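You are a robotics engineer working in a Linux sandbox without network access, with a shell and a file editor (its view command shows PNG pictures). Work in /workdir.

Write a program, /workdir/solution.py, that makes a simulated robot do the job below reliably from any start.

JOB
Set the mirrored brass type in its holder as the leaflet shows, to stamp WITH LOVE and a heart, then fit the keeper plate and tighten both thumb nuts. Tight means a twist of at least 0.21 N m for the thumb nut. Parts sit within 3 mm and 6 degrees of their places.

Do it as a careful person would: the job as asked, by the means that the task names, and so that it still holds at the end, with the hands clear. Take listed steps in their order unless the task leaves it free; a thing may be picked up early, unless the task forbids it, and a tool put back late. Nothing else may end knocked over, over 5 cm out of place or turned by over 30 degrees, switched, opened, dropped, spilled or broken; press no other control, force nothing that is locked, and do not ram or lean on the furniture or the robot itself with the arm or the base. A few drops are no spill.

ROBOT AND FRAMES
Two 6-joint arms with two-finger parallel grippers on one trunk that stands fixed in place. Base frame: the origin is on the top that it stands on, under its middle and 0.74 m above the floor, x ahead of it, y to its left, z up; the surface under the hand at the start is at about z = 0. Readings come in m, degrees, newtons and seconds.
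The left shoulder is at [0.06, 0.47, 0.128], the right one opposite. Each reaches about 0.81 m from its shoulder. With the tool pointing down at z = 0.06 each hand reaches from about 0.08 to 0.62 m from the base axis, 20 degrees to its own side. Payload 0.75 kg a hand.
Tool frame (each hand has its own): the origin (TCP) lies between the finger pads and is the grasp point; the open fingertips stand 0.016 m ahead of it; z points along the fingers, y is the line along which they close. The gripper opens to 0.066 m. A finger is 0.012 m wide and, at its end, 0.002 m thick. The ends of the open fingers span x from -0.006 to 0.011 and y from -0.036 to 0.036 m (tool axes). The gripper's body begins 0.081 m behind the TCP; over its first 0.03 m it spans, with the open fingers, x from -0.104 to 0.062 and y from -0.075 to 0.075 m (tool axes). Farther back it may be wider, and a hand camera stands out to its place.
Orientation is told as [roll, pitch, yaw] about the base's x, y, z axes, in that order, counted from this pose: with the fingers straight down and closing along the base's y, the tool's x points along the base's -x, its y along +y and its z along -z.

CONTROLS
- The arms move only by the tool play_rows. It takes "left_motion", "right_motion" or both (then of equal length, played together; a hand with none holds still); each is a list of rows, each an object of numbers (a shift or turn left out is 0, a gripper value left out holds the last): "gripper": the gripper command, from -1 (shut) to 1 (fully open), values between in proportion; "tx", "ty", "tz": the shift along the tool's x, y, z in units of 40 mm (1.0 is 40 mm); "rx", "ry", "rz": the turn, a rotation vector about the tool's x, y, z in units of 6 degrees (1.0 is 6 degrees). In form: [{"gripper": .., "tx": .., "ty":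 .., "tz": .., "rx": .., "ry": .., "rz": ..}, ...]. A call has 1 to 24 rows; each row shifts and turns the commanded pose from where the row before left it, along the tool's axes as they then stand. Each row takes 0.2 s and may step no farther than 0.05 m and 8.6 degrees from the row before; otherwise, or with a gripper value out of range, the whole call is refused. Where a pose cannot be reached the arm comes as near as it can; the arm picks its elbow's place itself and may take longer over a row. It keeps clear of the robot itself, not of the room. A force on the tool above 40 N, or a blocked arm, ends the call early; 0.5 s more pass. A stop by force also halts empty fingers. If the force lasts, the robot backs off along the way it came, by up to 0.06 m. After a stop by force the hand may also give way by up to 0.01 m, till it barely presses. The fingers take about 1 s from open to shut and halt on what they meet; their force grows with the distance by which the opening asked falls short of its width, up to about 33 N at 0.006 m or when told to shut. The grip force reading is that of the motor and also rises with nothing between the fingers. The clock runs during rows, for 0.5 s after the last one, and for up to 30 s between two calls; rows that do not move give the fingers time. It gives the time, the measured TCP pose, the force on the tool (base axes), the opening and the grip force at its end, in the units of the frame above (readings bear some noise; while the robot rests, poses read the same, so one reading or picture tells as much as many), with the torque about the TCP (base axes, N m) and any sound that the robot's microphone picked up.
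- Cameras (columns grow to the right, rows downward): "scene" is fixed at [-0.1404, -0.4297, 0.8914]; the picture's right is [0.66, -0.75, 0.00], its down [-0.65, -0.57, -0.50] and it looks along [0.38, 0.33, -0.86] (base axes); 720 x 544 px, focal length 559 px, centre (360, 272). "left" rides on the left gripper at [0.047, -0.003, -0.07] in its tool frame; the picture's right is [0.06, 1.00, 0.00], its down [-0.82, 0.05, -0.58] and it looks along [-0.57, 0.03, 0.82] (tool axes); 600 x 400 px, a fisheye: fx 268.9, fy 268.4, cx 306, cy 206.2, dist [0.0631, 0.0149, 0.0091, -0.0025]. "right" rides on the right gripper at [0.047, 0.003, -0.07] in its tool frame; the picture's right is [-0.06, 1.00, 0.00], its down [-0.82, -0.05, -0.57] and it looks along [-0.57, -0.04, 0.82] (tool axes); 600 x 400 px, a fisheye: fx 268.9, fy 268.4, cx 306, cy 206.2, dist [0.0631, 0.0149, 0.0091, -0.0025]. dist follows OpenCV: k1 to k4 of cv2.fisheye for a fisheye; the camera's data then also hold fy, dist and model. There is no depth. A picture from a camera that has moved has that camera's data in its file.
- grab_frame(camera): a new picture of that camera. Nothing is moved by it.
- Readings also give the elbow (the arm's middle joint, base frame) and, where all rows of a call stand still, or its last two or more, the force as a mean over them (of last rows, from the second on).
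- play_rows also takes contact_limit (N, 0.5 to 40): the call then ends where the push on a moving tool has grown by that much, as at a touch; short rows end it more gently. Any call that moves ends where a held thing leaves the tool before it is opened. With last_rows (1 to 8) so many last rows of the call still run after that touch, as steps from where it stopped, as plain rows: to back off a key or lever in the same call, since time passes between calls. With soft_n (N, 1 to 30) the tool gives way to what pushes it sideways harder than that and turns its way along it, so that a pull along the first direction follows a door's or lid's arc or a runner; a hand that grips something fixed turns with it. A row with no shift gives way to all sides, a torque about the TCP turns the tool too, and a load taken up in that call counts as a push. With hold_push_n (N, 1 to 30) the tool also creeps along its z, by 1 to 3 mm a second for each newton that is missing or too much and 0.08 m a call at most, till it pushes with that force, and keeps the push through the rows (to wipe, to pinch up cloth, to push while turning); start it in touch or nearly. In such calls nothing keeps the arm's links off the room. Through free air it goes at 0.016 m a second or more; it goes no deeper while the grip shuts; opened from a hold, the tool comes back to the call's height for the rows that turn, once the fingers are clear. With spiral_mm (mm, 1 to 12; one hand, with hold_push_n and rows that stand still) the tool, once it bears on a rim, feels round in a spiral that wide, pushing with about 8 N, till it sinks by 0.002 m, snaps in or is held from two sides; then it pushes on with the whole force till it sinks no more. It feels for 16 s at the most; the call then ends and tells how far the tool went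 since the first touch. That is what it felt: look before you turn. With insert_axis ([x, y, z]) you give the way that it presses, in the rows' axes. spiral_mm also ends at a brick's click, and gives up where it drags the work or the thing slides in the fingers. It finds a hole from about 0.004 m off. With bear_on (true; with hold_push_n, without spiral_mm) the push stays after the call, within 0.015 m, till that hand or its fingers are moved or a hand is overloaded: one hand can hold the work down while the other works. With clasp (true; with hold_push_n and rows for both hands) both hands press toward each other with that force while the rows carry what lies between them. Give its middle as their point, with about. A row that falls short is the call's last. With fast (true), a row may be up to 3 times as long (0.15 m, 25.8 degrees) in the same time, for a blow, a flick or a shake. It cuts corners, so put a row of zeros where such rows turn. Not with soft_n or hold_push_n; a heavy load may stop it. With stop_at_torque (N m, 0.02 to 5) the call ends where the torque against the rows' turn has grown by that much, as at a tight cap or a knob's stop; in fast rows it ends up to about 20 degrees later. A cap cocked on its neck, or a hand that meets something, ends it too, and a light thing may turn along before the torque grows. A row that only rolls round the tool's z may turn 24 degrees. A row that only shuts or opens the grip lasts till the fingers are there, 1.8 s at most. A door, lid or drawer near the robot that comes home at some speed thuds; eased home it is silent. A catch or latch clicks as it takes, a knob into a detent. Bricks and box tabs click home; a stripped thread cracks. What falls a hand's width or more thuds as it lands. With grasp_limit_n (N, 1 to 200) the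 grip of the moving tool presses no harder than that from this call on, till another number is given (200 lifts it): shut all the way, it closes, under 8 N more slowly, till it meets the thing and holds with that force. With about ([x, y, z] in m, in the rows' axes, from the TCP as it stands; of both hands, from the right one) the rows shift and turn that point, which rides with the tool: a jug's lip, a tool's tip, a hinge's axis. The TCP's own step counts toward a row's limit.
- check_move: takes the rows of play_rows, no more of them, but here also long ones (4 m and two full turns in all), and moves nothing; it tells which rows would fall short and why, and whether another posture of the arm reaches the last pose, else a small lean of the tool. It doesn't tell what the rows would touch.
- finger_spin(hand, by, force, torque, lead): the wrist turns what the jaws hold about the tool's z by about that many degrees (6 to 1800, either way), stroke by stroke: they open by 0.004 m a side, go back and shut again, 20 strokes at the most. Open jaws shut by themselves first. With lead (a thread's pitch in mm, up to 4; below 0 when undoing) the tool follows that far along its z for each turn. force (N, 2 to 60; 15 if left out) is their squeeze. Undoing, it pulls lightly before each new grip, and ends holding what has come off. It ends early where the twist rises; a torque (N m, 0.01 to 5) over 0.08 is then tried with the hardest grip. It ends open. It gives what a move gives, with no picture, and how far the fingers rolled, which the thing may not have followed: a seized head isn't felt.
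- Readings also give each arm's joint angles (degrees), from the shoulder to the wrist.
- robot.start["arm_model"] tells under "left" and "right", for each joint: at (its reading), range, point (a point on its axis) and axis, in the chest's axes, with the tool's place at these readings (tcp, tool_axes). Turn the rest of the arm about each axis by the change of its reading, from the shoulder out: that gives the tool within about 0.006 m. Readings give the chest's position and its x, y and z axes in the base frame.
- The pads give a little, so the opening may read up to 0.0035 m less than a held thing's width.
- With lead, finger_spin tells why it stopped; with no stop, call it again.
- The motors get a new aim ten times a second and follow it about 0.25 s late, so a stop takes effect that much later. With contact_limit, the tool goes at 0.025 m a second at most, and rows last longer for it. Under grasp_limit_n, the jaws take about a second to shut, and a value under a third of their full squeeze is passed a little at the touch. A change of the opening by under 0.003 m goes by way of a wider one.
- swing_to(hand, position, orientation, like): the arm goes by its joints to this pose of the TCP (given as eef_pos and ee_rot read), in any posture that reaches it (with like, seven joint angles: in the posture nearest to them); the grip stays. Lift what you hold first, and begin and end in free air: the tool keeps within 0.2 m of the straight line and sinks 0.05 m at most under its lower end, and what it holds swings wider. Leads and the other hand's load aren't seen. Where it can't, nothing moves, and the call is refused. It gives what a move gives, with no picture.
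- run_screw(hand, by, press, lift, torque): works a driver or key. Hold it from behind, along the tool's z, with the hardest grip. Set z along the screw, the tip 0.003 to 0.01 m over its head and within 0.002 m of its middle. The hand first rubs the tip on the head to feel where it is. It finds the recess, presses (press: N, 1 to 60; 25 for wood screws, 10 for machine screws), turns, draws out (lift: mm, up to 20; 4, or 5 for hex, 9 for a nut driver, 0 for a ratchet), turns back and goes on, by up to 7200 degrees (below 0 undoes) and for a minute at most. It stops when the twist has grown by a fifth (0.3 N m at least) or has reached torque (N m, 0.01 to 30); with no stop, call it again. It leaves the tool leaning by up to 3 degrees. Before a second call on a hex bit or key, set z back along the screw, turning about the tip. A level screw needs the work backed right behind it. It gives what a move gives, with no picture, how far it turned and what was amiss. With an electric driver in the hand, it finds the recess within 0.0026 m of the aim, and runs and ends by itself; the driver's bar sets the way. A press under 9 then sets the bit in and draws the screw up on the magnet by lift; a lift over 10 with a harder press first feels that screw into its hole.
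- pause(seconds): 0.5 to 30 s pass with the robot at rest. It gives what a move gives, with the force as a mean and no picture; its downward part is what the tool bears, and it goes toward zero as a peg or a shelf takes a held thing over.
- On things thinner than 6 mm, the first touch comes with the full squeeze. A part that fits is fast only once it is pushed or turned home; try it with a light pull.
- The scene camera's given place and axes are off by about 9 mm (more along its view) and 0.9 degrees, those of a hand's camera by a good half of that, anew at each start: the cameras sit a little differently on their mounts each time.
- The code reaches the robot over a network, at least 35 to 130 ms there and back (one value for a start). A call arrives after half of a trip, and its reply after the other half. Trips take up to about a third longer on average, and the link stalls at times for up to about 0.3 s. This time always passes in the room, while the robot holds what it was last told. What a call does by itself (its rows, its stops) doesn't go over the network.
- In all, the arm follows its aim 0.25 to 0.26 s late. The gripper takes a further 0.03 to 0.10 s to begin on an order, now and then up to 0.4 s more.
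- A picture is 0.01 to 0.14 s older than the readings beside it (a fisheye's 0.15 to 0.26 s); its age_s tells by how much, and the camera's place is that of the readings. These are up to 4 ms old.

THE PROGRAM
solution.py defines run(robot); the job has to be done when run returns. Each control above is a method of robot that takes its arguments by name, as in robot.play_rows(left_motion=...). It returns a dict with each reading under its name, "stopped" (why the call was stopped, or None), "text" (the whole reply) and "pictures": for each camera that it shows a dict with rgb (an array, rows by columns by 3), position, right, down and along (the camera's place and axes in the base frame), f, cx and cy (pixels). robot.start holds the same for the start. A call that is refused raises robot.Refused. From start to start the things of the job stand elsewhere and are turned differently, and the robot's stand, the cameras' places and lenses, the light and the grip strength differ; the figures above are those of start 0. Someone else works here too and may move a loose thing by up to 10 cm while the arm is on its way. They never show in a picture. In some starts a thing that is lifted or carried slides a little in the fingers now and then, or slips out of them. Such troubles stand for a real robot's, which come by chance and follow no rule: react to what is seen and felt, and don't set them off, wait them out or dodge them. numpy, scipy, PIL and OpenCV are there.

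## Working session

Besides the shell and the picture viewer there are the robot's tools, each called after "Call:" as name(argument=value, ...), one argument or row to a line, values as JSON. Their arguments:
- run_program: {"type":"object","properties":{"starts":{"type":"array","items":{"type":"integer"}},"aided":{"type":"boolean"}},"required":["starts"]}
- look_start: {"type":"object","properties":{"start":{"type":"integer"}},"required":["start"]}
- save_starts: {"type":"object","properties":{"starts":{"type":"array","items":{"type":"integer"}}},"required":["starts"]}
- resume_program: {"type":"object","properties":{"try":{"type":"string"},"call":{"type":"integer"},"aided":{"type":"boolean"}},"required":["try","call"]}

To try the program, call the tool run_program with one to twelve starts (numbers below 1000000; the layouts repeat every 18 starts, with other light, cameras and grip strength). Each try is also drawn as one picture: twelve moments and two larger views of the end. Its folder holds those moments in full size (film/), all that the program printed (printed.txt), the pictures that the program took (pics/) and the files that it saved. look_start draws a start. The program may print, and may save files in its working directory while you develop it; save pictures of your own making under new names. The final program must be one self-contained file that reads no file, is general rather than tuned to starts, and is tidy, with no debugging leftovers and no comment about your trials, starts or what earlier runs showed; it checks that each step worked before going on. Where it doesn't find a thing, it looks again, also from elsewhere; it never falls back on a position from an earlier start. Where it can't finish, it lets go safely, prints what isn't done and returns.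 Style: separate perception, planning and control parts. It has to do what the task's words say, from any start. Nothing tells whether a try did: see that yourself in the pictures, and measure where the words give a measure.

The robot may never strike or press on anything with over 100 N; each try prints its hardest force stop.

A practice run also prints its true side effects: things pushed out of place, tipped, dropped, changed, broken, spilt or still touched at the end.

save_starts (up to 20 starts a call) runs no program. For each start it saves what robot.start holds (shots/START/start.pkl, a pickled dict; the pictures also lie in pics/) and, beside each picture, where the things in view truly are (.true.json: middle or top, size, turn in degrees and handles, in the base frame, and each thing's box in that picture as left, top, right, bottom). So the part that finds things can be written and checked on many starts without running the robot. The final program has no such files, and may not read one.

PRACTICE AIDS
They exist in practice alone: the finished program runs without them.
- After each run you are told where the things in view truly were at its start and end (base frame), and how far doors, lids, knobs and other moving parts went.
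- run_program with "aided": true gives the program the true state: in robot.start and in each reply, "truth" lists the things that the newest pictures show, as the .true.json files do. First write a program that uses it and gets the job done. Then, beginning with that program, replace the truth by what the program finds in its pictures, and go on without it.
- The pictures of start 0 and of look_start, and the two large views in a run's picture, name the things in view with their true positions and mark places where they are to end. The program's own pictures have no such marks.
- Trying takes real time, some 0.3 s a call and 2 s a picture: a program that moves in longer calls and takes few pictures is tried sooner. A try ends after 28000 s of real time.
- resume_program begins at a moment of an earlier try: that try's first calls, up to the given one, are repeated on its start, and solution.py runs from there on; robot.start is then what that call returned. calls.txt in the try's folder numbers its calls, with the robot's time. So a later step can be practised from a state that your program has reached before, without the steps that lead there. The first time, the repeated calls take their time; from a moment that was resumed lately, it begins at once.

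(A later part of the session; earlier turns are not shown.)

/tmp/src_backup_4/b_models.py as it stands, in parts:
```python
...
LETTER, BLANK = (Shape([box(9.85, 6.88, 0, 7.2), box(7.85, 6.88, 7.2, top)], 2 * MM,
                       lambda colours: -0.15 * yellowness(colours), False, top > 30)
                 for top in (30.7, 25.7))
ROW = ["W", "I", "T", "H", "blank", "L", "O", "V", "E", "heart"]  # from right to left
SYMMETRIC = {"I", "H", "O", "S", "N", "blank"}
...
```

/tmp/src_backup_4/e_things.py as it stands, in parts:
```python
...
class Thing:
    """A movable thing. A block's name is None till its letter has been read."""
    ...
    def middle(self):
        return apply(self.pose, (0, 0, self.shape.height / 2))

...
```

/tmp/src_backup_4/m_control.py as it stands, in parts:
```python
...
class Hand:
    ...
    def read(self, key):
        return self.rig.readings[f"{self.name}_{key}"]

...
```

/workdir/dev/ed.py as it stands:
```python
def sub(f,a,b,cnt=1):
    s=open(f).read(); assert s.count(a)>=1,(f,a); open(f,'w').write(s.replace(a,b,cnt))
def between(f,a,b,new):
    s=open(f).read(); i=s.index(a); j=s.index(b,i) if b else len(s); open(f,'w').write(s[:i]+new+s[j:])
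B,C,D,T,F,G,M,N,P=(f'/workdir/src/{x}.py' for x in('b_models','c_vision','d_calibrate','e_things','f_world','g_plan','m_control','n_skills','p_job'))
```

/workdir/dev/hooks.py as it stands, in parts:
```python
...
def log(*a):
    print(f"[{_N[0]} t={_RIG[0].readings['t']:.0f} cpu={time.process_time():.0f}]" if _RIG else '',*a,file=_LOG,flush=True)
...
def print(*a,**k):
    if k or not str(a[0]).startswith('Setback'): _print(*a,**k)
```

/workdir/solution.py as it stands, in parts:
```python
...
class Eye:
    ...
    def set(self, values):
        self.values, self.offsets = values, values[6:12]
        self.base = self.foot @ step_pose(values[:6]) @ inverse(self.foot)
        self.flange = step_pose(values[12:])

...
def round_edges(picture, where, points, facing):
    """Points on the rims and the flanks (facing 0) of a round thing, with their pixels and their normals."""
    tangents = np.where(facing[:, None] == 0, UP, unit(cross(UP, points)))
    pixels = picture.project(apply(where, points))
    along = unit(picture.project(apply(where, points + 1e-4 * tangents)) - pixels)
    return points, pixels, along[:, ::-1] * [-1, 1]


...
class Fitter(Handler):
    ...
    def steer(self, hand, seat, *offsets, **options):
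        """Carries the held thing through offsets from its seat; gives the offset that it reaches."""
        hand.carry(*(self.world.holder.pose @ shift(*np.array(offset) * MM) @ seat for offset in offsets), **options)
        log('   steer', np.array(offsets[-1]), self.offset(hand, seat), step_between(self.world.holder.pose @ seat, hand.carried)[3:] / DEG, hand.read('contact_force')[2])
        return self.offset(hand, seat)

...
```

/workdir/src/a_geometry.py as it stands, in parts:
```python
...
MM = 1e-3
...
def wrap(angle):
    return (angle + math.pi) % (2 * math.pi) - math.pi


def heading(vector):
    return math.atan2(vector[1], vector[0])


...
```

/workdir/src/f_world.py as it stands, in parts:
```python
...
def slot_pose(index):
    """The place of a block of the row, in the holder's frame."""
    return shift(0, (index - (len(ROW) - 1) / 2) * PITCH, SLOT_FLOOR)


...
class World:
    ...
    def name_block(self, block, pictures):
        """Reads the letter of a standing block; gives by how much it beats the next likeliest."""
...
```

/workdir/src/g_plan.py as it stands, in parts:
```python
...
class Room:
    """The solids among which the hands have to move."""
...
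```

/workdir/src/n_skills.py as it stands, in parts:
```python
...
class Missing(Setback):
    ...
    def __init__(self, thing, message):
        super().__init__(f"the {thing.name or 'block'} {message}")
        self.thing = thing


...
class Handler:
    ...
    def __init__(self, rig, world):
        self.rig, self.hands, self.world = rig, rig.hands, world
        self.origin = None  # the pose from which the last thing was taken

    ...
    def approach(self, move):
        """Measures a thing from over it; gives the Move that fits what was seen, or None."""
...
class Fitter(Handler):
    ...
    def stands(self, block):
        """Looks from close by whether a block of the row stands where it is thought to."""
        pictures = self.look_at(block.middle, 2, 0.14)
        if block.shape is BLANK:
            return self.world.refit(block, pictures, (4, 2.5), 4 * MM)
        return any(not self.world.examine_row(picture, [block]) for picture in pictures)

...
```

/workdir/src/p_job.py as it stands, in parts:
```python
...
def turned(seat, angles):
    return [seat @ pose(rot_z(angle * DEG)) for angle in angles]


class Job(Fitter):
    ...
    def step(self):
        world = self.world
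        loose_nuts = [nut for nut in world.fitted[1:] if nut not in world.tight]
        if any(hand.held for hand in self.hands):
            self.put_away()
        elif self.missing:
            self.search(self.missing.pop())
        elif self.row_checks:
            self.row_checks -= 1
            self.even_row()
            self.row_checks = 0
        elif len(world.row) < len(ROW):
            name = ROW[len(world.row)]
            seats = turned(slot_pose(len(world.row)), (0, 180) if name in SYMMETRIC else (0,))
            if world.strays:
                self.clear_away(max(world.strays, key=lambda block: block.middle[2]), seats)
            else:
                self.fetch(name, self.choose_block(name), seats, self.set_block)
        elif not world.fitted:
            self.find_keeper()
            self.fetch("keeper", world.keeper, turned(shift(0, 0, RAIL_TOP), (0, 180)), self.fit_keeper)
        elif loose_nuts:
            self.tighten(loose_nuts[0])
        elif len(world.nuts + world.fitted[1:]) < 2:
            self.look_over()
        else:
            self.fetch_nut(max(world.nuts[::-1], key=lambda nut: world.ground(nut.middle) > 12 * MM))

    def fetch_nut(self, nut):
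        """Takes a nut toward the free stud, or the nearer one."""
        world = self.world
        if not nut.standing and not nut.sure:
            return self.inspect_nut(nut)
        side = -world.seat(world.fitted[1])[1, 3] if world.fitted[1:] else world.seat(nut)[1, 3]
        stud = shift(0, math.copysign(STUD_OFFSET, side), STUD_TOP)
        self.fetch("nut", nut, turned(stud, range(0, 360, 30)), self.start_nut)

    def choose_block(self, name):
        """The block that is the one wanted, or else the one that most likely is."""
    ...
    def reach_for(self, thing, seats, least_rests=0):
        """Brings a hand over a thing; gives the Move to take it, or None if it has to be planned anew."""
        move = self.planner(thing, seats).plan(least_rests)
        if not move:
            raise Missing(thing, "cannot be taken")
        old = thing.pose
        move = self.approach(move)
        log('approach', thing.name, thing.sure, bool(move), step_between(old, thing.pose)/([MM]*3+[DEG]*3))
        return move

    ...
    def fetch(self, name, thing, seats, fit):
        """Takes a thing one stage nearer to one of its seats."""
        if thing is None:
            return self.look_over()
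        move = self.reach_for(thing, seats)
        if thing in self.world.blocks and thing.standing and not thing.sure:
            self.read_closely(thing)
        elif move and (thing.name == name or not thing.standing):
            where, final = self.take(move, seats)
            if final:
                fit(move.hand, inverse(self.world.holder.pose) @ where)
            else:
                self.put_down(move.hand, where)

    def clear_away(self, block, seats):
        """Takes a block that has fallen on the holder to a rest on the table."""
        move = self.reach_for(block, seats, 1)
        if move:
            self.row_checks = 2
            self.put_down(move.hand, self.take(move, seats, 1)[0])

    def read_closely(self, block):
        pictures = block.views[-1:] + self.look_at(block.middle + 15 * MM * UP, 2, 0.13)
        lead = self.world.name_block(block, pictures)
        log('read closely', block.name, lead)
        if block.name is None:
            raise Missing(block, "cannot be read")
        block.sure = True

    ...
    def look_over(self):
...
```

```bash
cd /workdir; cat src/g_plan.py src/m_control.py
```

```text
# ======================================================================================
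# Planning
# ======================================================================================

TRAVEL = 70 * MM  # whatever moves across the table keeps above this height
FULL_OPENING = 66 * MM
MOST_LEAN = 53 * DEG
RELEASE = 7 * MM  # by this much the fingers open to let go


def finger_skin(opening):
    finger = FINGER + [0, opening / 2, 0]
    return np.vstack([finger, finger * [1, -1, 1]])


def lifted(tool, skin):
    """A tool pose raised till the hand and these points on it are at the height for travel."""
    lowest = min(apply(tool, skin)[:, 2].min(), (apply(tool, PALM[:, :3])[:, 2] - PALM[:, 3]).min())
    return raised(tool, max(TRAVEL - lowest, 0))


class Room:
    """The solids among which the hands have to move."""

    def __init__(self, world, without=()):
        solids = [(inverse(where), corners) for where, boxes in world.solids(without) for corners in boxes]
        self.frames, self.boxes = (np.array(column) for column in zip(*solids))
        self.boxes[0, 1, 2] -= 3 * MM  # the fingertips may come close to the board and the table
        self.table = -3 * MM

    def distances(self, points, which=slice(None)):
        """Distance of each point (the last axis) from each of these solids."""
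        frames, boxes = self.frames[which], self.boxes[which, :, :, None]
        local = frames[:, :3, :3] @ points.T + frames[:, :3, 3:]
        beyond = np.maximum(boxes[:, 0] - local, local - boxes[:, 1])
        return np.sqrt((np.maximum(beyond, 0) ** 2).sum(1)) + np.minimum(beyond.max(1), 0)

    def gap(self, points, radii=0.0):
        """Least distance of balls from the solids and the table, as far as it is small."""
        centre = points.mean(0, keepdims=True)
        near = self.distances(centre)[:, 0] < np.max(length(points - centre) + radii) + 20 * MM
        heights = points[None, :, 2] - self.table
        return float((np.vstack([heights, self.distances(points, near)]) - radii).min())

    def ease(self, eye, tool, skin=None):
        """How freely an arm takes a pose: 1 is ample, 0 is touching or at the limit of a joint."""
        joints = eye.joints(tool)
        ease = min(eye.linkage.margin(joints) / (8 * DEG), 1)
        if ease > 0 and skin is not None:
            ease = min(ease, self.gap(apply(tool, skin)) / (5 * MM))
        if ease > 0:
            shoulder, elbow, wrist = apply(eye.base, eye.linkage.chain(joints + eye.offsets)[1][1:4])
            share = np.linspace(0, 1, 7)[:, None]
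            palm, upper_arm = apply(tool, PALM[:, :3]), shoulder + share * (elbow - shoulder)
            gap = min(self.gap(palm, PALM[:, 3]), self.gap(wrist + share * (elbow - wrist), 35 * MM))
            # The robot keeps the hand well away from its own upper arm.
            own_gap = (length(palm - upper_arm[:, None]) - PALM[:, 3]).min() - 55 * MM
            ease = min(ease, gap / (14 * MM), own_gap / (75 * MM))
        return ease

    def access(self, eye, tool, skin=None, load=()):
        """The same for a pose to which the hand comes down from above."""
        ease = self.ease(eye, tool, skin)
        if ease > 0:
            ease = min(ease, self.ease(eye, lifted(tool, np.vstack([FINGER[:8], *load]))))
        return ease


class Grip:
    """A way to hold a thing: the tool's pose in the frame of the thing, and the width held.

    Only a square grip serves to put the thing in its place on the holder.
    """

    def __init__(self, thing, tool, width, square, cost):
        self.thing, self.tool, self.width, self.square, self.cost = thing, tool, width, square, cost

    @property
    def load(self):
        """The corners of the thing in the tool frame."""
        return apply(inverse(self.tool), self.thing.shape.corners().reshape(-1, 3))


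def pinch(point, closing, approach):
    """The tool pose that has its pads at a point."""
    return pose(np.column_stack([cross(closing, approach), closing, approach]), point) @ inverse(PAD)


def block_grips(block, where):
    height = block.shape.height
    for axis, sign, angle in itertools.product(range(3), (1, -1), range(-180, 180, 10)):
        closing = sign * np.eye(3)[axis]
        if abs(where[2, axis]) > 0.4 or (axis == 0 and where[2, 2] < -0.5):
            continue
        approach = rotation(closing * angle * DEG) @ ((0, 0, -1) if axis < 2 else (1, 0, 0))
        lean = tilt_of(-where[:3, :3] @ approach)
        if lean > MOST_LEAN:
            continue
        width = (2 * SHANK_HALF, 2 * BLOCK_HALF, block.shape.solid[-1, 1, 2])[axis]
        point = UP * (height - 7 * MM if axis < 2 and where[2, 2] > -0.5 else width / 2)
        rises = (0,) if abs(where[2, 2]) > 0.5 else (0, 4) if lean > 12 * DEG else (0, 4, 6)
        for rise in np.array(rises) * MM:
            yield Grip(block, pinch(point + rise * where[2, :3], closing, approach), width,
                       axis == angle == rise == 0, lean / DEG / 50 + (axis == 2) + rise / (4 * MM))


def nut_grips(nut, where):
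    flat = abs(where[2, 2]) > math.cos(7 * DEG)
    level = heading(cross(UP, where[2, :3]))
    for yaw, angle in itertools.product(range(0, 360, 15), range(-180, 180, 20 if flat else 10)):
        closing = rot_z(level + yaw * DEG)[:, 0]
        approach = rotation(closing * angle * DEG) @ -UP
        lean, slope = tilt_of(-where[:3, :3] @ approach), abs(where[2, :3] @ closing)
        if lean < MOST_LEAN and slope < 0.45:
            for rise in 0, 3 * MM:
                yield Grip(nut, pinch(7 * MM * UP + 1.5 * MM * approach + rise * where[2, :3], closing, approach),
                           2 * NUT_RADIUS, flat and angle == rise == 0, lean / DEG / 50 + rise / (3 * MM) + 2 * slope)


def keeper_grips(keeper, _):
    for sign in 1, -1:
        yield Grip(keeper, pinch(1.5 * MM * UP, np.array([sign, 0.0, 0.0]), -UP), 42 * MM, True, 0)


def grips_of(thing, where):
    return {NUT: nut_grips, KEEPER: keeper_grips}.get(thing.shape, block_grips)(thing, where)


class Move:
    """A hand takes a thing with a grip, coming down with this opening."""

    def __init__(self, hand, grip, opening, ease):
        self.hand, self.grip, self.opening, self.ease = hand, grip, opening, ease


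class Planner:
    """Finds how a thing gets to one of its goals, if need be by way of rests on the table.

    At a rest the thing may be stood up, gripped anew or taken over by the other hand.
    """

    # Pairs of the number of rests and the least ease, in the order in which they are tried.
    LEVELS = (0, 0.9), (0, 0.55), (1, 0.9), (1, 0.55), (0, 0.3), (1, 0.3), (2, 0.55), (2, 0.3), (1, 0.1), (2, 0.1)

    def __init__(self, world, hands, thing, goals, without=()):
        self.world, self.hands, self.thing, self.goals = world, hands, thing, goals
        self.room = Room(world, [thing, *without])
        self.known = {}

    def remember(self, key, work):
            self.known[key] = work()

    @staticmethod
    def promise(hand, tool):
        """1 for a tool pose that is new, less for one at which the hand has failed before."""
        failures = sum(length(step_between(tool, old) / ([8 * MM] * 3 + [15 * DEG] * 3)) < 1 for old in hand.failed)
        return 1 / (1 + failures) ** 2

    def take(self, hand, grip, where):
        """The Move with the opening that suits best."""
        tool, best = where @ grip.tool, Move(hand, grip, grip.width, -1.0)
        limit = self.room.access(hand.eye, tool) * self.promise(hand, tool)
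        for spare, worth in (16 * MM, 1.0), (10 * MM, 0.85), (6 * MM, 0.5):
            if min(limit, worth) > max(best.ease, 0):
                opening = min(grip.width + spare, FULL_OPENING)
                ease = min(limit, worth, self.room.gap(apply(tool, finger_skin(opening))) / (4 * MM))
                best = Move(hand, grip, opening, ease) if ease > best.ease else best
        return best

    def moves(self, where, square):
        """The ways to take the thing from a pose, the most natural first."""
        def cost(move):
            joints = move.hand.eye.joints(where @ move.grip.tool)
            return move.grip.cost + 0.1 * abs(joints[5]) - 0.3 * min(joints[2], 1.3) - 2 * move.ease

        grips = [grip for grip in grips_of(self.thing, where) if grip.square or not square]
        moves = [self.take(hand, grip, where) for hand in self.hands for grip in grips]
        return sorted((move for move in moves if move.ease > 0), key=cost)

    def rests(self):
        """Poses on free spots near the goal: first those that stand, then those that lie."""
        spots = ground_grid((0.12, 0.44), (-0.36, 0.37), 0, 15 * MM).reshape(-1, 3).astype(float)
        spots[:, 2] = self.world.ground(spots)
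        edge = np.abs(apply(inverse(self.world.board), spots)[:, :2]) - BOARD[1, :2]
        free = self.room.distances(spots + 12 * MM * UP)[1:].min(0)
        keep = (np.abs(edge.max(1)) > 22 * MM) & (free > 26 * MM)
        spots, free = spots[keep], free[keep]
        merit = 4 * np.minimum(free, 50 * MM) - length(spots - self.goals[0][:3, 3])
        chosen = []
        for spot in spots[np.argsort(-merit)]:
            if len(chosen) < 14 and all(length(spot - other) > 55 * MM for other in chosen):
                chosen.append(spot)
        nut = self.thing.shape is NUT
        lying = [nut_rest(90 * DEG, 0)] if nut else rest_poses(self.thing.shape)[2:]
        kinds = [np.eye(4)] + [rest @ pose(rot_z(spin * DEG)) for spin in range(0, 360, 30 if nut else 180)
                               for rest in lying]
        return [[pose(rot_z(yaw * DEG), spot) @ kind for spot in chosen for yaw in range(0, 360, 30)]
                for kind in kinds]

    def destination(self, hand, grip, rests, need):
        """Where a hand brings what it holds, with so many rests yet to come; None if nowhere."""
        def access(where, skin):
            return self.remember((id(hand), grip, where.tobytes()), lambda: self.room.access(
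                hand.eye, where @ grip.tool, skin, grip.load) * self.promise(hand, where @ grip.tool))

        if rests == 0:
            goals = [goal for goal in self.goals if grip.square and access(goal, None) >= need]
            return min(goals, key=lambda goal: abs(hand.eye.joints(goal @ grip.tool)[5]), default=None)
        skin, tried = finger_skin(grip.width + RELEASE), 0
        for kind in self.remember("rests", self.rests)[:1 if rests == 1 else None]:
            tool = kind[0] @ grip.tool
            if tilt_of(-tool[:3, 2]) < MOST_LEAN + 3 * DEG and abs(tool[2, 1]) < 0.3:
                for where in kind:
                    if access(where, skin) >= need:
                        if self.first_move(where, rests - 1, need):
                            return where
                        tried += 1
                        if rests > 1 and tried > 8:
                            return None
        return None

    def first_move(self, where, rests, need):
        def search():
            moves = self.remember((where.tobytes(), rests == 0), lambda: self.moves(where, rests == 0))
            return next((move for move in moves if move.ease >= need
                         and self.destination(move.hand, move.grip, rests, need) is not None), None)
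        return self.remember((where.tobytes(), rests, need), search)

    def plan(self, least_rests=0):
        """The Move with which the thing's way begins, or None."""
        moves = (self.first_move(self.thing.pose, *level) for level in self.LEVELS if level[0] >= least_rests)
        return next((move for move in moves if move), None)

    def place(self, hand, grip, least_rests=0):
        """Where a hand puts down what it holds, and whether that is the goal."""
        for rests, need in self.LEVELS:
            where = self.destination(hand, grip, rests, need) if rests >= least_rests else None
            if where is not None:
                return where, rests == 0
        return None, False

    def refuge(self, hand, grip, origin):
        """Where a hand can put away what it holds: where it came from, or else on a free spot."""
        skin = finger_skin(grip.width + RELEASE)
        places = [origin] + ([] if self.thing.shape is KEEPER else sum(self.rests(), []))
        eases = ((self.room.access(hand.eye, where @ grip.tool, skin, grip.load)
                  * self.promise(hand, where @ grip.tool), where) for where in places)
        return next((where for ease, where in eases if ease > 0.3), origin)

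    def renew(self, move, tool):
        """The Move that comes nearest to a planned tool pose now that the thing has been measured."""
        grips = [grip for grip in grips_of(self.thing, self.thing.pose) if grip.square or not move.grip.square]
        misses = [length(step_between(tool, self.thing.pose @ grip.tool) / ([15 * MM] * 3 + [20 * DEG] * 3))
                  for grip in grips]
        moves = [(self.take(move.hand, grip, self.thing.pose), miss) for grip, miss in zip(grips, misses) if miss < 1]
        moves = [(new, miss) for new, miss in moves if new.ease > 0.5 * move.ease]
        return max(moves, key=lambda pair: pair[0].ease - pair[1], default=[None])[0]


def eased(first, goals):
    """Joint goals with a last step that slows down, so that the arm does not overshoot."""
    while True:
        before, last = ([first] + goals)[-2:]
        if np.abs(last - before)[:3].max() < 1.2 * DEG and np.abs(last - before).max() < 3 * DEG:
            return goals
        goals = goals[:-1] + [before + 0.6 * (last - before), last]


def divided(first, last, distance, angle):
    """Poses along a straight line, at most so far apart."""
    change = step_between(first, last)
    count = math.ceil(max(length(change[:3]) / distance, length(change[3:]) / angle, 1))
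    return [first @ step_pose(change * k / count) for k in range(1, count + 1)]


def sweep(eye, stops, skin, pace=1.0):
    """Joint goals that lead evenly through these joint angles and keep the height for travel."""
    goals = []
    for first, last in zip(stops, stops[1:]):
        distance = length(eye.tool(last)[:3, 3] - eye.tool(first)[:3, 3])
        count = math.ceil(max(distance / (40 * MM), np.abs(last - first).sum() / (22 * DEG), 0.5) / pace)
        goals += [eye.joints(lifted(eye.tool(first + (last - first) * k / count), skin))
                  for k in range(1, count + 1)]
    return eased(stops[0], goals)


def plan_route(room, hand, target, skin, pace):
    """Joint goals to a target; where the direct way is tight, by way of open ground."""
    eye, first, last = hand.eye, hand.joints, hand.eye.joints(target)
    ways = [[]]
    for x, y in (0.25, 0.24), (0.24, 0.10), (0.29, 0.36):
        hub = eye.joints(tool_pose((x, hand.side * y, 0.13)))
        early, late = np.append(hub[:5], first[5]), np.append(hub[:5], last[5])
        ways += [[early], [late], [early, late]]
    ample = min(room.ease(eye, hand.tool, skin), room.ease(eye, target, skin), 0.9) - 0.1
    best = -np.inf, None
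    for way in ways:
        goals = sweep(eye, [first, *way, last], skin, pace)
        ease = min(room.ease(eye, eye.tool(goal), skin) for goal in goals)
        best = (ease, goals) if ease > best[0] else best
        if ease >= ample:
            break
    if best[0] < min(ample, 0):
        raise Setback(f"there is no free way for the {hand.name} arm")
    return best[1]


def plan_views(room, hands, point, count, distance, aim):
    """Pairs of a hand and a tool pose that show a point from as many sides as may be.

    The point appears above the middle of the picture by the aim, which is a share of its distance.
    """
    options, skin = [], finger_skin(FULL_OPENING)
    for hand, yaw, pitch in itertools.product(hands, range(0, 360, 30), (10, -15, 30)):
        tool = tool_pose((0, 0, 0), yaw * DEG, pitch * DEG)
        camera = tool @ hand.eye.mount
        sight = camera[:3, :3] @ unit(np.array([0, -aim, 1]))
        tool = lifted(shift(*(point - distance * sight - camera[:3, 3])) @ tool, skin)
        ease = room.ease(hand.eye, tool, skin)
        if ease > 0.5:
            options.append((ease - sight[2] + hand.side * np.sign(point[1]), sight, hand, tool))
    chosen = []
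    while options and len(chosen) < count:
        merits = [merit - 3 * sum((sight @ other[1]) ** 8 for other in chosen) for merit, sight, _, _ in options]
        chosen.append(options.pop(int(np.argmax(merits))))
    return [option[2:] for option in chosen]


def over_nut(eye, where, wrist):
    """The tool pose from which the fingers turn a nut, with the wrist at an angle."""
    tool = where @ pose(TOOL_DOWN, 20 * MM * UP)
    return tool @ pose(rot_z(wrist - eye.joints(tool)[5]))


def plan_strokes(room, hands, where):
    """The hand that best turns a nut, and the angles of its wrist at both ends of a stroke."""
    options, skin, angles = [], finger_skin(2 * NUT_RADIUS + 14 * MM), np.arange(-165, 166, 15) * DEG
    for hand in hands:
        tools = [over_nut(hand.eye, where, angle) for angle in angles]
        eases = [room.access(hand.eye, tool, skin) * Planner.promise(hand, tool) for tool in tools]
        bent = min(hand.eye.joints(tools[0])[2], 1.3)
        for first, last in itertools.combinations(range(len(angles)), 2):
            ease = min(eases[first:last + 1])
            if last - first in (6, 9, 12, 15) and ease > 0:
                merit = min(ease, 0.7) + 0.1 * bent + 0.01 * (last - first) - 0.001 * abs(angles[first] + angles[last])
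                options.append((merit, hand, angles[first], angles[last]))
    if not options:
        raise Setback("no hand can turn the nut")
    return max(options, key=lambda option: option[0])[1:]


# ======================================================================================
# Control: the arms
# ======================================================================================

class Rig:
    """The robot with its latest readings and its two hands."""

    def __init__(self, robot):
        self.robot, self.readings = robot, robot.start
        self.hands = [Hand(self, "left", 1), Hand(self, "right", -1)]

    def call(self, control, **arguments):
        try:
            reply = getattr(self.robot, control)(**arguments)
        except self.robot.Refused as refusal:
            raise Setback(f"{control} was refused: {refusal}") from refusal
        if "left_eef_pos" in reply:
            self.readings = reply
        return reply


class Hand:
    """One arm, moved by true poses.

    Friction lets each joint stand still while its command crosses a dead band. The hand keeps
    track of how far the command lies from the middle of that band (the lead) and takes up the slack.
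    """

    STILL = np.array([0.06, 0.08, 0.1, 0.1, 0.1, 0.1]) * DEG

    def __init__(self, rig, name, side):
        self.rig, self.name, self.side = rig, name, side
        self.linkage = Linkage(rig.readings, name)
        self.eye = Eye(self.linkage, rig.readings["pictures"][name], self.read_pose())
        self.lead = np.zeros(6)
        self.held = None  # the Grip on what the hand holds
        self.failed = []  # tool poses at which a grasp has failed

    def read(self, key):
        return self.rig.readings[f"{self.name}_{key}"]

    def read_pose(self):
        roll, pitch, yaw = np.array(self.read("ee_rot")) * DEG
        return tool_pose(self.read("eef_pos"), yaw, pitch, roll)

    @property
    def joints(self):
        return self.linkage.solve(self.read_pose())

    @property
    def tool(self):
        return self.eye.tool(self.joints)

    @property
    def opening(self):
        return self.read("gripper_width")

    @property
    def twist(self):
        """The torque, friction included, with which the wrist rolls clockwise."""
        return float(-self.read_pose()[:3, 2] @ self.read("ft_torque"))

    @property
    def carried(self):
        """The pose of the thing that is held."""
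        return self.tool @ inverse(self.held.tool)

    @property
    def skin(self):
        """Points on the fingers and on what they hold."""
        if self.held:
            return np.vstack([finger_skin(self.held.width), self.held.load])
        return finger_skin(FULL_OPENING)

    def look(self):
        data = self.rig.call("grab_frame", camera=self.name)["pictures"][self.name]
        picture = Picture(data["rgb"], self.eye, self.joints, self.opening)
        picture.cover_fingers()
        return picture

    def send(self, rows, **options):
        """Plays rows; false if the torque that was asked for has ended them."""
        for start in range(0, len(rows), 24):
            before = self.joints
            reply = self.rig.call("play_rows", **{f"{self.name}_motion": rows[start:start + 24]}, **options)
            self.lead = self.lead + before - self.joints  # what the hand grips may have pulled the arm along
            if reply["stopped"]:
                self.lead = np.zeros(6)
                if "stop_at_torque" in options and "torque" in reply["stopped"]:
                    return False
                raise Setback(f"the {self.name} arm was stopped: {reply['stopped']}")
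        return True

    def grip(self, opening):
        self.send([{"gripper": 2 * opening / FULL_OPENING - 1}])

    def roll(self, angle, step=24 * DEG, torque=None, rest=0):
        """Rolls the wrist alone, clockwise as seen from above; true if that torque has stopped it."""
        count = max(math.ceil(abs(angle) / step), 1)
        rows = [{"rz": float(angle / count / (6 * DEG))}] * count + [{}] * rest
        if not self.send(rows, **({"stop_at_torque": torque} if torque else {})):
            return True
        self.lead[5] = math.copysign(self.dead_band(self.joints)[1][5], angle)
        return False

    def dead_band(self, joints):
        """Middle and half width of each joint's dead band; the shoulder's grows with the reach."""
        upper, fore, _ = self.linkage.links
        reach = upper * math.sin(joints[1]) + fore * math.sin(joints[1] + joints[2]) - 0.45
        return (np.array([0, -3.4 * reach, 0, 0, 0, 0]) * DEG,
                np.array([0.3, 0.58 + 1.3 * reach, 0.4, 0.12, 0.13, 0.27]) * DEG)

    def follow(self, goals, opening=None, touch=False, rest=0):
        """Leads the joints through a list of goals; with touch, something may hold them back."""
        first = self.joints
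        at, side = first, np.zeros(6)
        commands = [first + self.dead_band(first)[0] + self.lead]
        for goal in goals:
            moves = np.abs(goal - at) > self.STILL
            side, at = np.where(moves, np.sign(goal - at), side), np.where(moves, goal, at)
            for joints in [first, goal] if len(commands) == 1 and len(goals) > 1 else [goal]:
                middle, band = self.dead_band(joints)
                commands.append(joints + middle + side * band)
        poses = [self.linkage.forward(command) for command in commands]
        poses[1:] = [part for a, b in zip(poses, poses[1:]) for part in divided(a, b, 0.13, 24 * DEG)]
        steps = [step_between(a, b) / ([40 * MM] * 3 + [6 * DEG] * 3) for a, b in zip(poses, poses[1:])]
        rows = [dict(zip(("tx", "ty", "tz", "rx", "ry", "rz"), map(float, step))) for step in steps]
        if opening is not None:
            rows[0]["gripper"] = 2 * opening / FULL_OPENING - 1
        self.send(rows + [{}] * rest, fast=any(length(s[:3]) > 1.24 or length(s[3:]) > 1.42 for s in steps))
        middle, band = self.dead_band(self.joints)
        self.lead = commands[-1] - middle - self.joints
        if not touch:
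            travel = np.abs(self.joints - first)
            driven = (side != 0) & (travel > self.STILL)
            surprise = np.where(driven, side * band, np.clip(self.lead, -band, band)) - self.lead
            self.lead += surprise * (1 if travel.max() > 12 * DEG or np.abs(surprise).max() > 0.9 * DEG else 0.5)

    def move(self, *targets, step=12 * MM, **options):
        """Goes through tool poses on straight lines."""
        poses = (self.tool,) + targets
        goals = [self.eye.joints(part) for a, b in zip(poses, poses[1:]) for part in divided(a, b, step, 8 * DEG)]
        self.follow(eased(self.joints, goals), **options)

    def carry(self, *targets, **options):
        """The same with poses of the thing that is held."""
        self.move(*(target @ self.held.tool for target in targets), **options)

    def rise(self):
        """Goes straight up to the height for travel."""
        target = lifted(self.tool, self.skin)
        if target[2, 3] > self.tool[2, 3] + 5 * MM:
            self.move(target, step=15 * MM, rest=1)
```

```bash
cd /workdir; cp -r src /tmp/src_backup_5; python3 - <<'E'
exec(open('dev/ed.py').read())
between(P,'''            name = ROW[len(world.row)]
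''','''        elif not world.fitted:''','''            self.fetch_block(ROW[len(world.row)])
''')
sub(P,'''    def fetch_nut(self, nut):''','''    def fetch_block(self, name):
        """Takes the next block toward its place in the row, once nothing lies on the holder."""
        world, block = self.world, self.choose_block(name)
        seats = turned(slot_pose(len(world.row)), (0, 180) if name in SYMMETRIC else (0,))
        if world.strays:
            self.clear_away(max(world.strays, key=lambda stray: stray.middle[2]), seats)
        elif block:
            self.fetch(name, block, seats, self.set_block)
        else:
            self.seek_block(name, seats[0])

    def seek_block(self, name, seat):
        """Looks for a block all over the table, and then in its own place in the row."""
        self.look_over()
        block = Thing(BLANK if name == "blank" else LETTER, self.world.holder.pose @ seat, name)
        if self.choose_block(name) is None and self.stands(block):
            log('  ADOPTED', name)
            self.world.row.append(block)
            self.row_checks = 2

    def fetch_nut(self, nut):''')
sub(P,'''        if thing is None:
            return self.look_over()
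''','')
between(P,'''        old = thing.pose
''','''
    def take(''','''        log('approach', thing.name, thing.sure, thing.middle / MM)
        return self.approach(move)
''')
sub(P,'''        lead = self.world.name_block(block, pictures)
        log('read closely', block.name, lead)
''','''        self.world.name_block(block, pictures)
        log('read closely', block.name)
''')
sub(G,'def __init__(self, world, hands, thing, goals, without=()):','def __init__(self, world, hands, thing, goals):')
sub(G,'Room(world, [thing, *without])','Room(world, [thing])')
E
grep -n "Planner(" src/*.py | cut -c1-170; echo; grep -n "log(" src/*.py | grep -v "^\S*\s*log(" ; echo; grep -v '^\s*log(' src/*.py | awk -F: '{l=$0; sub(/^[^:]*:/,"",l); if (length(l)>120) print length(l), $0}' | cut -c1-220; cat dev/m_a.py; cat dev/hooks.py | head -80
```

```text
src/n_skills.py:97:        return Planner(self.world, self.hands, thing, []).renew(move, tool)
src/n_skills.py:324:            moves = Planner(world, self.hands, block, []).moves(block.pose, True)
src/p_job.py:118:        return Planner(self.world, self.hands, thing, [self.world.holder.pose @ seat for seat in seats])
src/p_job.py:171:                planner = Planner(self.world, self.hands, hand.held.thing, [self.origin])

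src/b_models.py:52:    return np.log((0.3 * colours[..., 0] + 0.7 * colours[..., 1] + 12) / (colours[..., 2] + 12)) - 0.235
src/b_models.py:56:    return np.log(colours.mean(-1) + 30)

121 src/e_things.py:    return round_edges(picture, where, np.column_stack([radius * np.cos(angle), radius * np.sin(angle), height]), facing)
122 src/n_skills.py:            if spot and any(self.steer(hand, seat, (*spot, 1), step=3 * MM, touch=True)[2] < height for height in (4, 7)):
_step=Job.step
def _st(self):
    _check(self); _dump(); _step(self)
Job.step=_st
def run(robot):
    try:
        rig,world=_begin(robot); job=Job(rig,world); log('world',[(t.name,np.round(t.middle*1e3).astype(int).tolist(),round(tilt_of(t.pose[:3,2])/DEG)) for t in world.loose])
        job.work(); job.leave(); log('END',job.undone()); print('END',job.undone()); _check(job)
    except Exception: log(traceback.format_exc()); print('EXC')
    _dump()


# ---- dev hooks
import os,sys,pickle,time,json,glob,copy,traceback
np.set_printoptions(linewidth=220,precision=2,suppress=True)
_LOG=open('log.txt','a'); _PICS=[]; _DATA={}; _N=[0]; _RIG=[]
def log(*a):
    print(f"[{_N[0]} t={_RIG[0].readings['t']:.0f} cpu={time.process_time():.0f}]" if _RIG else '',*a,file=_LOG,flush=True)
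_call=Rig.call
def _c(self,control,**a):
    if not _RIG: _RIG.append(self)
    r=_call(self,control,**a); _N[0]+=1
    if r['stopped'] or control not in('play_rows','grab_frame') or 'sound' in r['text'].lower() or 'hear' in r['text'].lower(): log(control,{k:v for k,v in a.items() if 'motion' not in k},'STOP' if r['stopped'] else '',r['stopped'],'|',' / '.join(l for l in r['text'].split('\n') if not l.startswith(('left_','right_','chest','t:')))[:700])
    return r
Rig.call=_c
_look=Hand.look
def _l(self):
    p=_look(self); p.n=_N[0]; p.hand=self.name; _PICS.append((p.n,self.name,p.joints,p.opening,_DATA.get('tag'))); return p
Hand.look=_l
def _short(n): return n.replace('letter ','').replace(' type block','').replace('steel type ','').replace('black ','').replace('thumb ','').replace(' plate','')
def _truth():
    s=int(os.getcwd().split('start')[-1].split('_')[0]); d={}
    for f in glob.glob(f'/workdir/shots/{s%18}/pics/*.true.json'):
        for t in json.load(open(f))['things']:
            k=_short(t['name']); d[k+str(t['centre'][1]) if k=='nut' or k[:4]=='type' else k]=t
    return d
def _dump(**k):
    _DATA.update(k); rig=_RIG[0]
    pickle.dump(dict(_DATA,pics=_PICS,start=_DATA.get('start0') or {k:v for k,v in rig.robot.start.items() if k not in('truth',)},eyes={h.name:(h.eye.values,h.eye.mount) for h in rig.hands}),open('dump.pkl','wb'))
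def _state(job):
    w=job.world; th=list(dict.fromkeys([w.holder,w.keeper]+w.loose+w.row+w.fitted+[h.held.thing for h in job.hands if h.held])); ix=lambda L:[th.index(t) for t in L]
    return dict(n=_N[0],things=[(next(k for k in('HOLDER','KEEPER','LETTER','BLANK','NUT') if globals()[k] is t.shape),t.pose,t.name,t.sure) for t in th],loose=ix(w.loose),row=ix(w.row),fitted=ix(w.fitted),board=w.board,leaflet=w.leaflet,anchor=w.anchor,tight=ix(w.tight),travel={th.index(k):v for k,v in w.travel.items() if k in th},
        hands=[(h.eye.values,h.eye.mount,h.eye.balance,h.lead,h.held and(th.index(h.held.thing),h.held.tool,h.held.width,h.held.square)) for h in job.hands])
_CK={}
def _check(job):
    _CK[_N[0]]=_state(job); pickle.dump(_CK,open('ck.pkl','wb'))
def _restore(st,hands):
    for h,(v,m,wd,ld,_) in zip(hands,st['hands']): h.eye.set(v); h.eye.mount,h.lead=m,ld; h.eye.balance=wd if np.ndim(wd) else h.eye.balance
    w=World(dict(board=st['board'],holder=np.eye(4),keeper=np.eye(4)),st['leaflet'],[apply(h.eye.base,h.eye.linkage.shoulder) for h in hands]); th=[]
    for k,p,n,su in st['things']: th.append(Thing(globals()[k],p,n)); th[-1].sure=su
    w.holder,w.keeper=th[:2]; w.anchor=st.get('anchor',w.holder.pose); w.travel={th[k]:v for k,v in st.get('travel',{}).items()}; w.tight=[th[i] for i in st.get('tight',[])]; w.loose,w.row,w.fitted=([th[i] for i in st[k]] for k in('loose','row','fitted'))
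    for h,x in zip(hands,st['hands']): h.held=x[4] and Grip(th[x[4][0]],*x[4][1:],0)
    return w
def _begin(robot):
    "rig and world, from a checkpoint when resumed (dev/resume.txt: run folder and call)"
    if robot.start['t']>1:
        run,n=open('/workdir/dev/resume.txt').read().split(); D=pickle.load(open(f'/workdir/runs/{run}/dump.pkl','rb')); now=robot.start
        class R: start=D['start']
        rig=Rig(R); rig.robot=robot; rig.readings=dict(D['start'],**now); _RIG.append(rig); _N[0]=int(n); _DATA['start0']=D['start']; rig.call('pause',seconds=.5)
        return rig,_restore(pickle.load(open(f'/workdir/runs/{run}/ck.pkl','rb'))[int(n)],rig.hands)
    rig=Rig(robot); _DATA['tag']='survey'; w=explore(rig); _DATA['tag']='job'; return rig,w
_MOV=[]; _DATA['mov']=_MOV; _send=Hand.send; _follow=Hand.follow
def _s(self,rows,**o):
    if not hasattr(self,'cmd'): self.cmd=self.read_pose()
    q0=self.joints; cs=[self.linkage.solve(self.cmd)]
    for r in rows:
        self.cmd=self.cmd@step_pose(np.array([r.get(k,0) for k in("tx","ty","tz","rx","ry","rz")])*([.04]*3+[6*DEG]*3)); cs.append(self.linkage.solve(self.cmd))
    try: return _send(self,rows,**o)
    finally: _MOV.append(dict(n=_N[0],hand=self.name,q0=q0,q1=self.joints,cs=np.array(cs),lead=self.lead.copy(),held=bool(self.held),fast=o.get('fast'),**self.__dict__.pop('info',{})))
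def _f(self,goals,**o):
    self.info=dict(goal=goals[-1],touch=o.get('touch',False),rest=o.get('rest',0)); _follow(self,goals,**o)
Hand.send=_s; Hand.follow=_f
_print=print
def print(*a,**k):
    if k or not str(a[0]).startswith('Setback'): _print(*a,**k)
```

```bash
cd /workdir; python3 - <<'E'
exec(open('dev/ed.py').read())
sub(T,'''    return round_edges(picture, where, np.column_stack([radius * np.cos(angle), radius * np.sin(angle), height]), facing)
''','''    points = np.column_stack([radius * np.cos(angle), radius * np.sin(angle), height])
    return round_edges(picture, where, points, facing)
''')
sub(N,'''            if spot and any(self.steer(hand, seat, (*spot, 1), step=3 * MM, touch=True)[2] < height for height in (4, 7)):
''','''            if spot and any(self.steer(hand, seat, (*spot, 1), step=3 * MM, touch=True)[2] < height
                            for height in (4, 7)):
''')
E
cat > dev/build.sh <<'E'
#!/bin/sh
# usage: build.sh [dev main]   (without: the final program, log lines stripped)
cd /workdir; if [ -n "$1" ]; then cat src/[a-y]_*.py dev/hooks.py dev/$1 > solution.py; else cat src/[a-y]_*.py | grep -v '^ *log(' > solution.py; fi; python3 -m py_compile solution.py && rm -rf __pycache__ && wc -l solution.py
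E
dev/build.sh && python3 - <<'E'
import ast,re,collections
s=open('/workdir/solution.py').read(); t=ast.parse(s)
defs=set()
for n in ast.walk(t):
    if isinstance(n,(ast.FunctionDef,ast.ClassDef)): defs.add(n.name)
for n in t.body:
    if isinstance(n,ast.Assign):
        for x in n.targets:
            for y in ast.walk(x):
                if isinstance(y,ast.Name): defs.add(y.id)
for c in t.body:
    if isinstance(c,ast.ClassDef):
        for n in c.body:
            if isinstance(n,ast.Assign):
                for x in n.targets:
                    for y in ast.walk(x):
                        if isinstance(y,ast.Name): defs.add(y.id)
use=collections.Counter()
for n in ast.walk(t):
    if isinstance(n,ast.Name) and isinstance(n.ctx,ast.Load): use[n.id]+=1
    if isinstance(n,ast.Attribute) and isinstance(n.ctx,ast.Load): use[n.attr]+=1
print('unused',[d for d in defs if not use[d] and not d.startswith('__')])
attrs={n.attr for n in ast.walk(t) if isinstance(n,ast.Attribute) and isinstance(n.ctx,ast.Store)}
print('unused attrs',[a for a in attrs if not use[a]])
import builtins
for f in ast.walk(t):
    if isinstance(f,ast.FunctionDef):
        st={n.id for n in ast.walk(f) if isinstance(n,ast.Name) and isinstance(n.ctx,ast.Store)}|{a.arg for a in f.args.args}
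        ld={n.id for n in ast.walk(f) if isinstance(n,ast.Name) and isinstance(n.ctx,ast.Load)}
        u=st-ld-{'_','self'}
        if u: print('unused local',f.name,u)
# undefined names
allst={n.id for n in ast.walk(t) if isinstance(n,ast.Name) and isinstance(n.ctx,ast.Store)}|defs|{a.arg for n in ast.walk(t) if isinstance(n,ast.arguments) for a in n.args+[x for x in (n.vararg,n.kwarg) if x]}|{'np','cv2','math','copy','functools','itertools'}|{n.name for n in ast.walk(t) if isinstance(n,ast.ExceptHandler)}
print('undefined',{n.id for n in ast.walk(t) if isinstance(n,ast.Name)}-allst-set(dir(builtins)))
print('long',[i+1 for i,l in enumerate(s.split('\n')) if len(l)>120])
E
cp solution.py /tmp/final_candidate_1.py; dev/build.sh m_a.py
```

```text
2746 solution.py
unused ['run', 'wrap']
unused attrs []
undefined set()
long []
2856 solution.py
```

```bash
cd /workdir; python3 - <<'E'
exec(open('dev/ed.py').read())
between('/workdir/src/a_geometry.py','def wrap(angle):','def heading(','')
E
grep -n "wrap(" src/*.py dev/hooks.py dev/m_a.py; dev/build.sh m_a.py
```

```text
2852 solution.py
```

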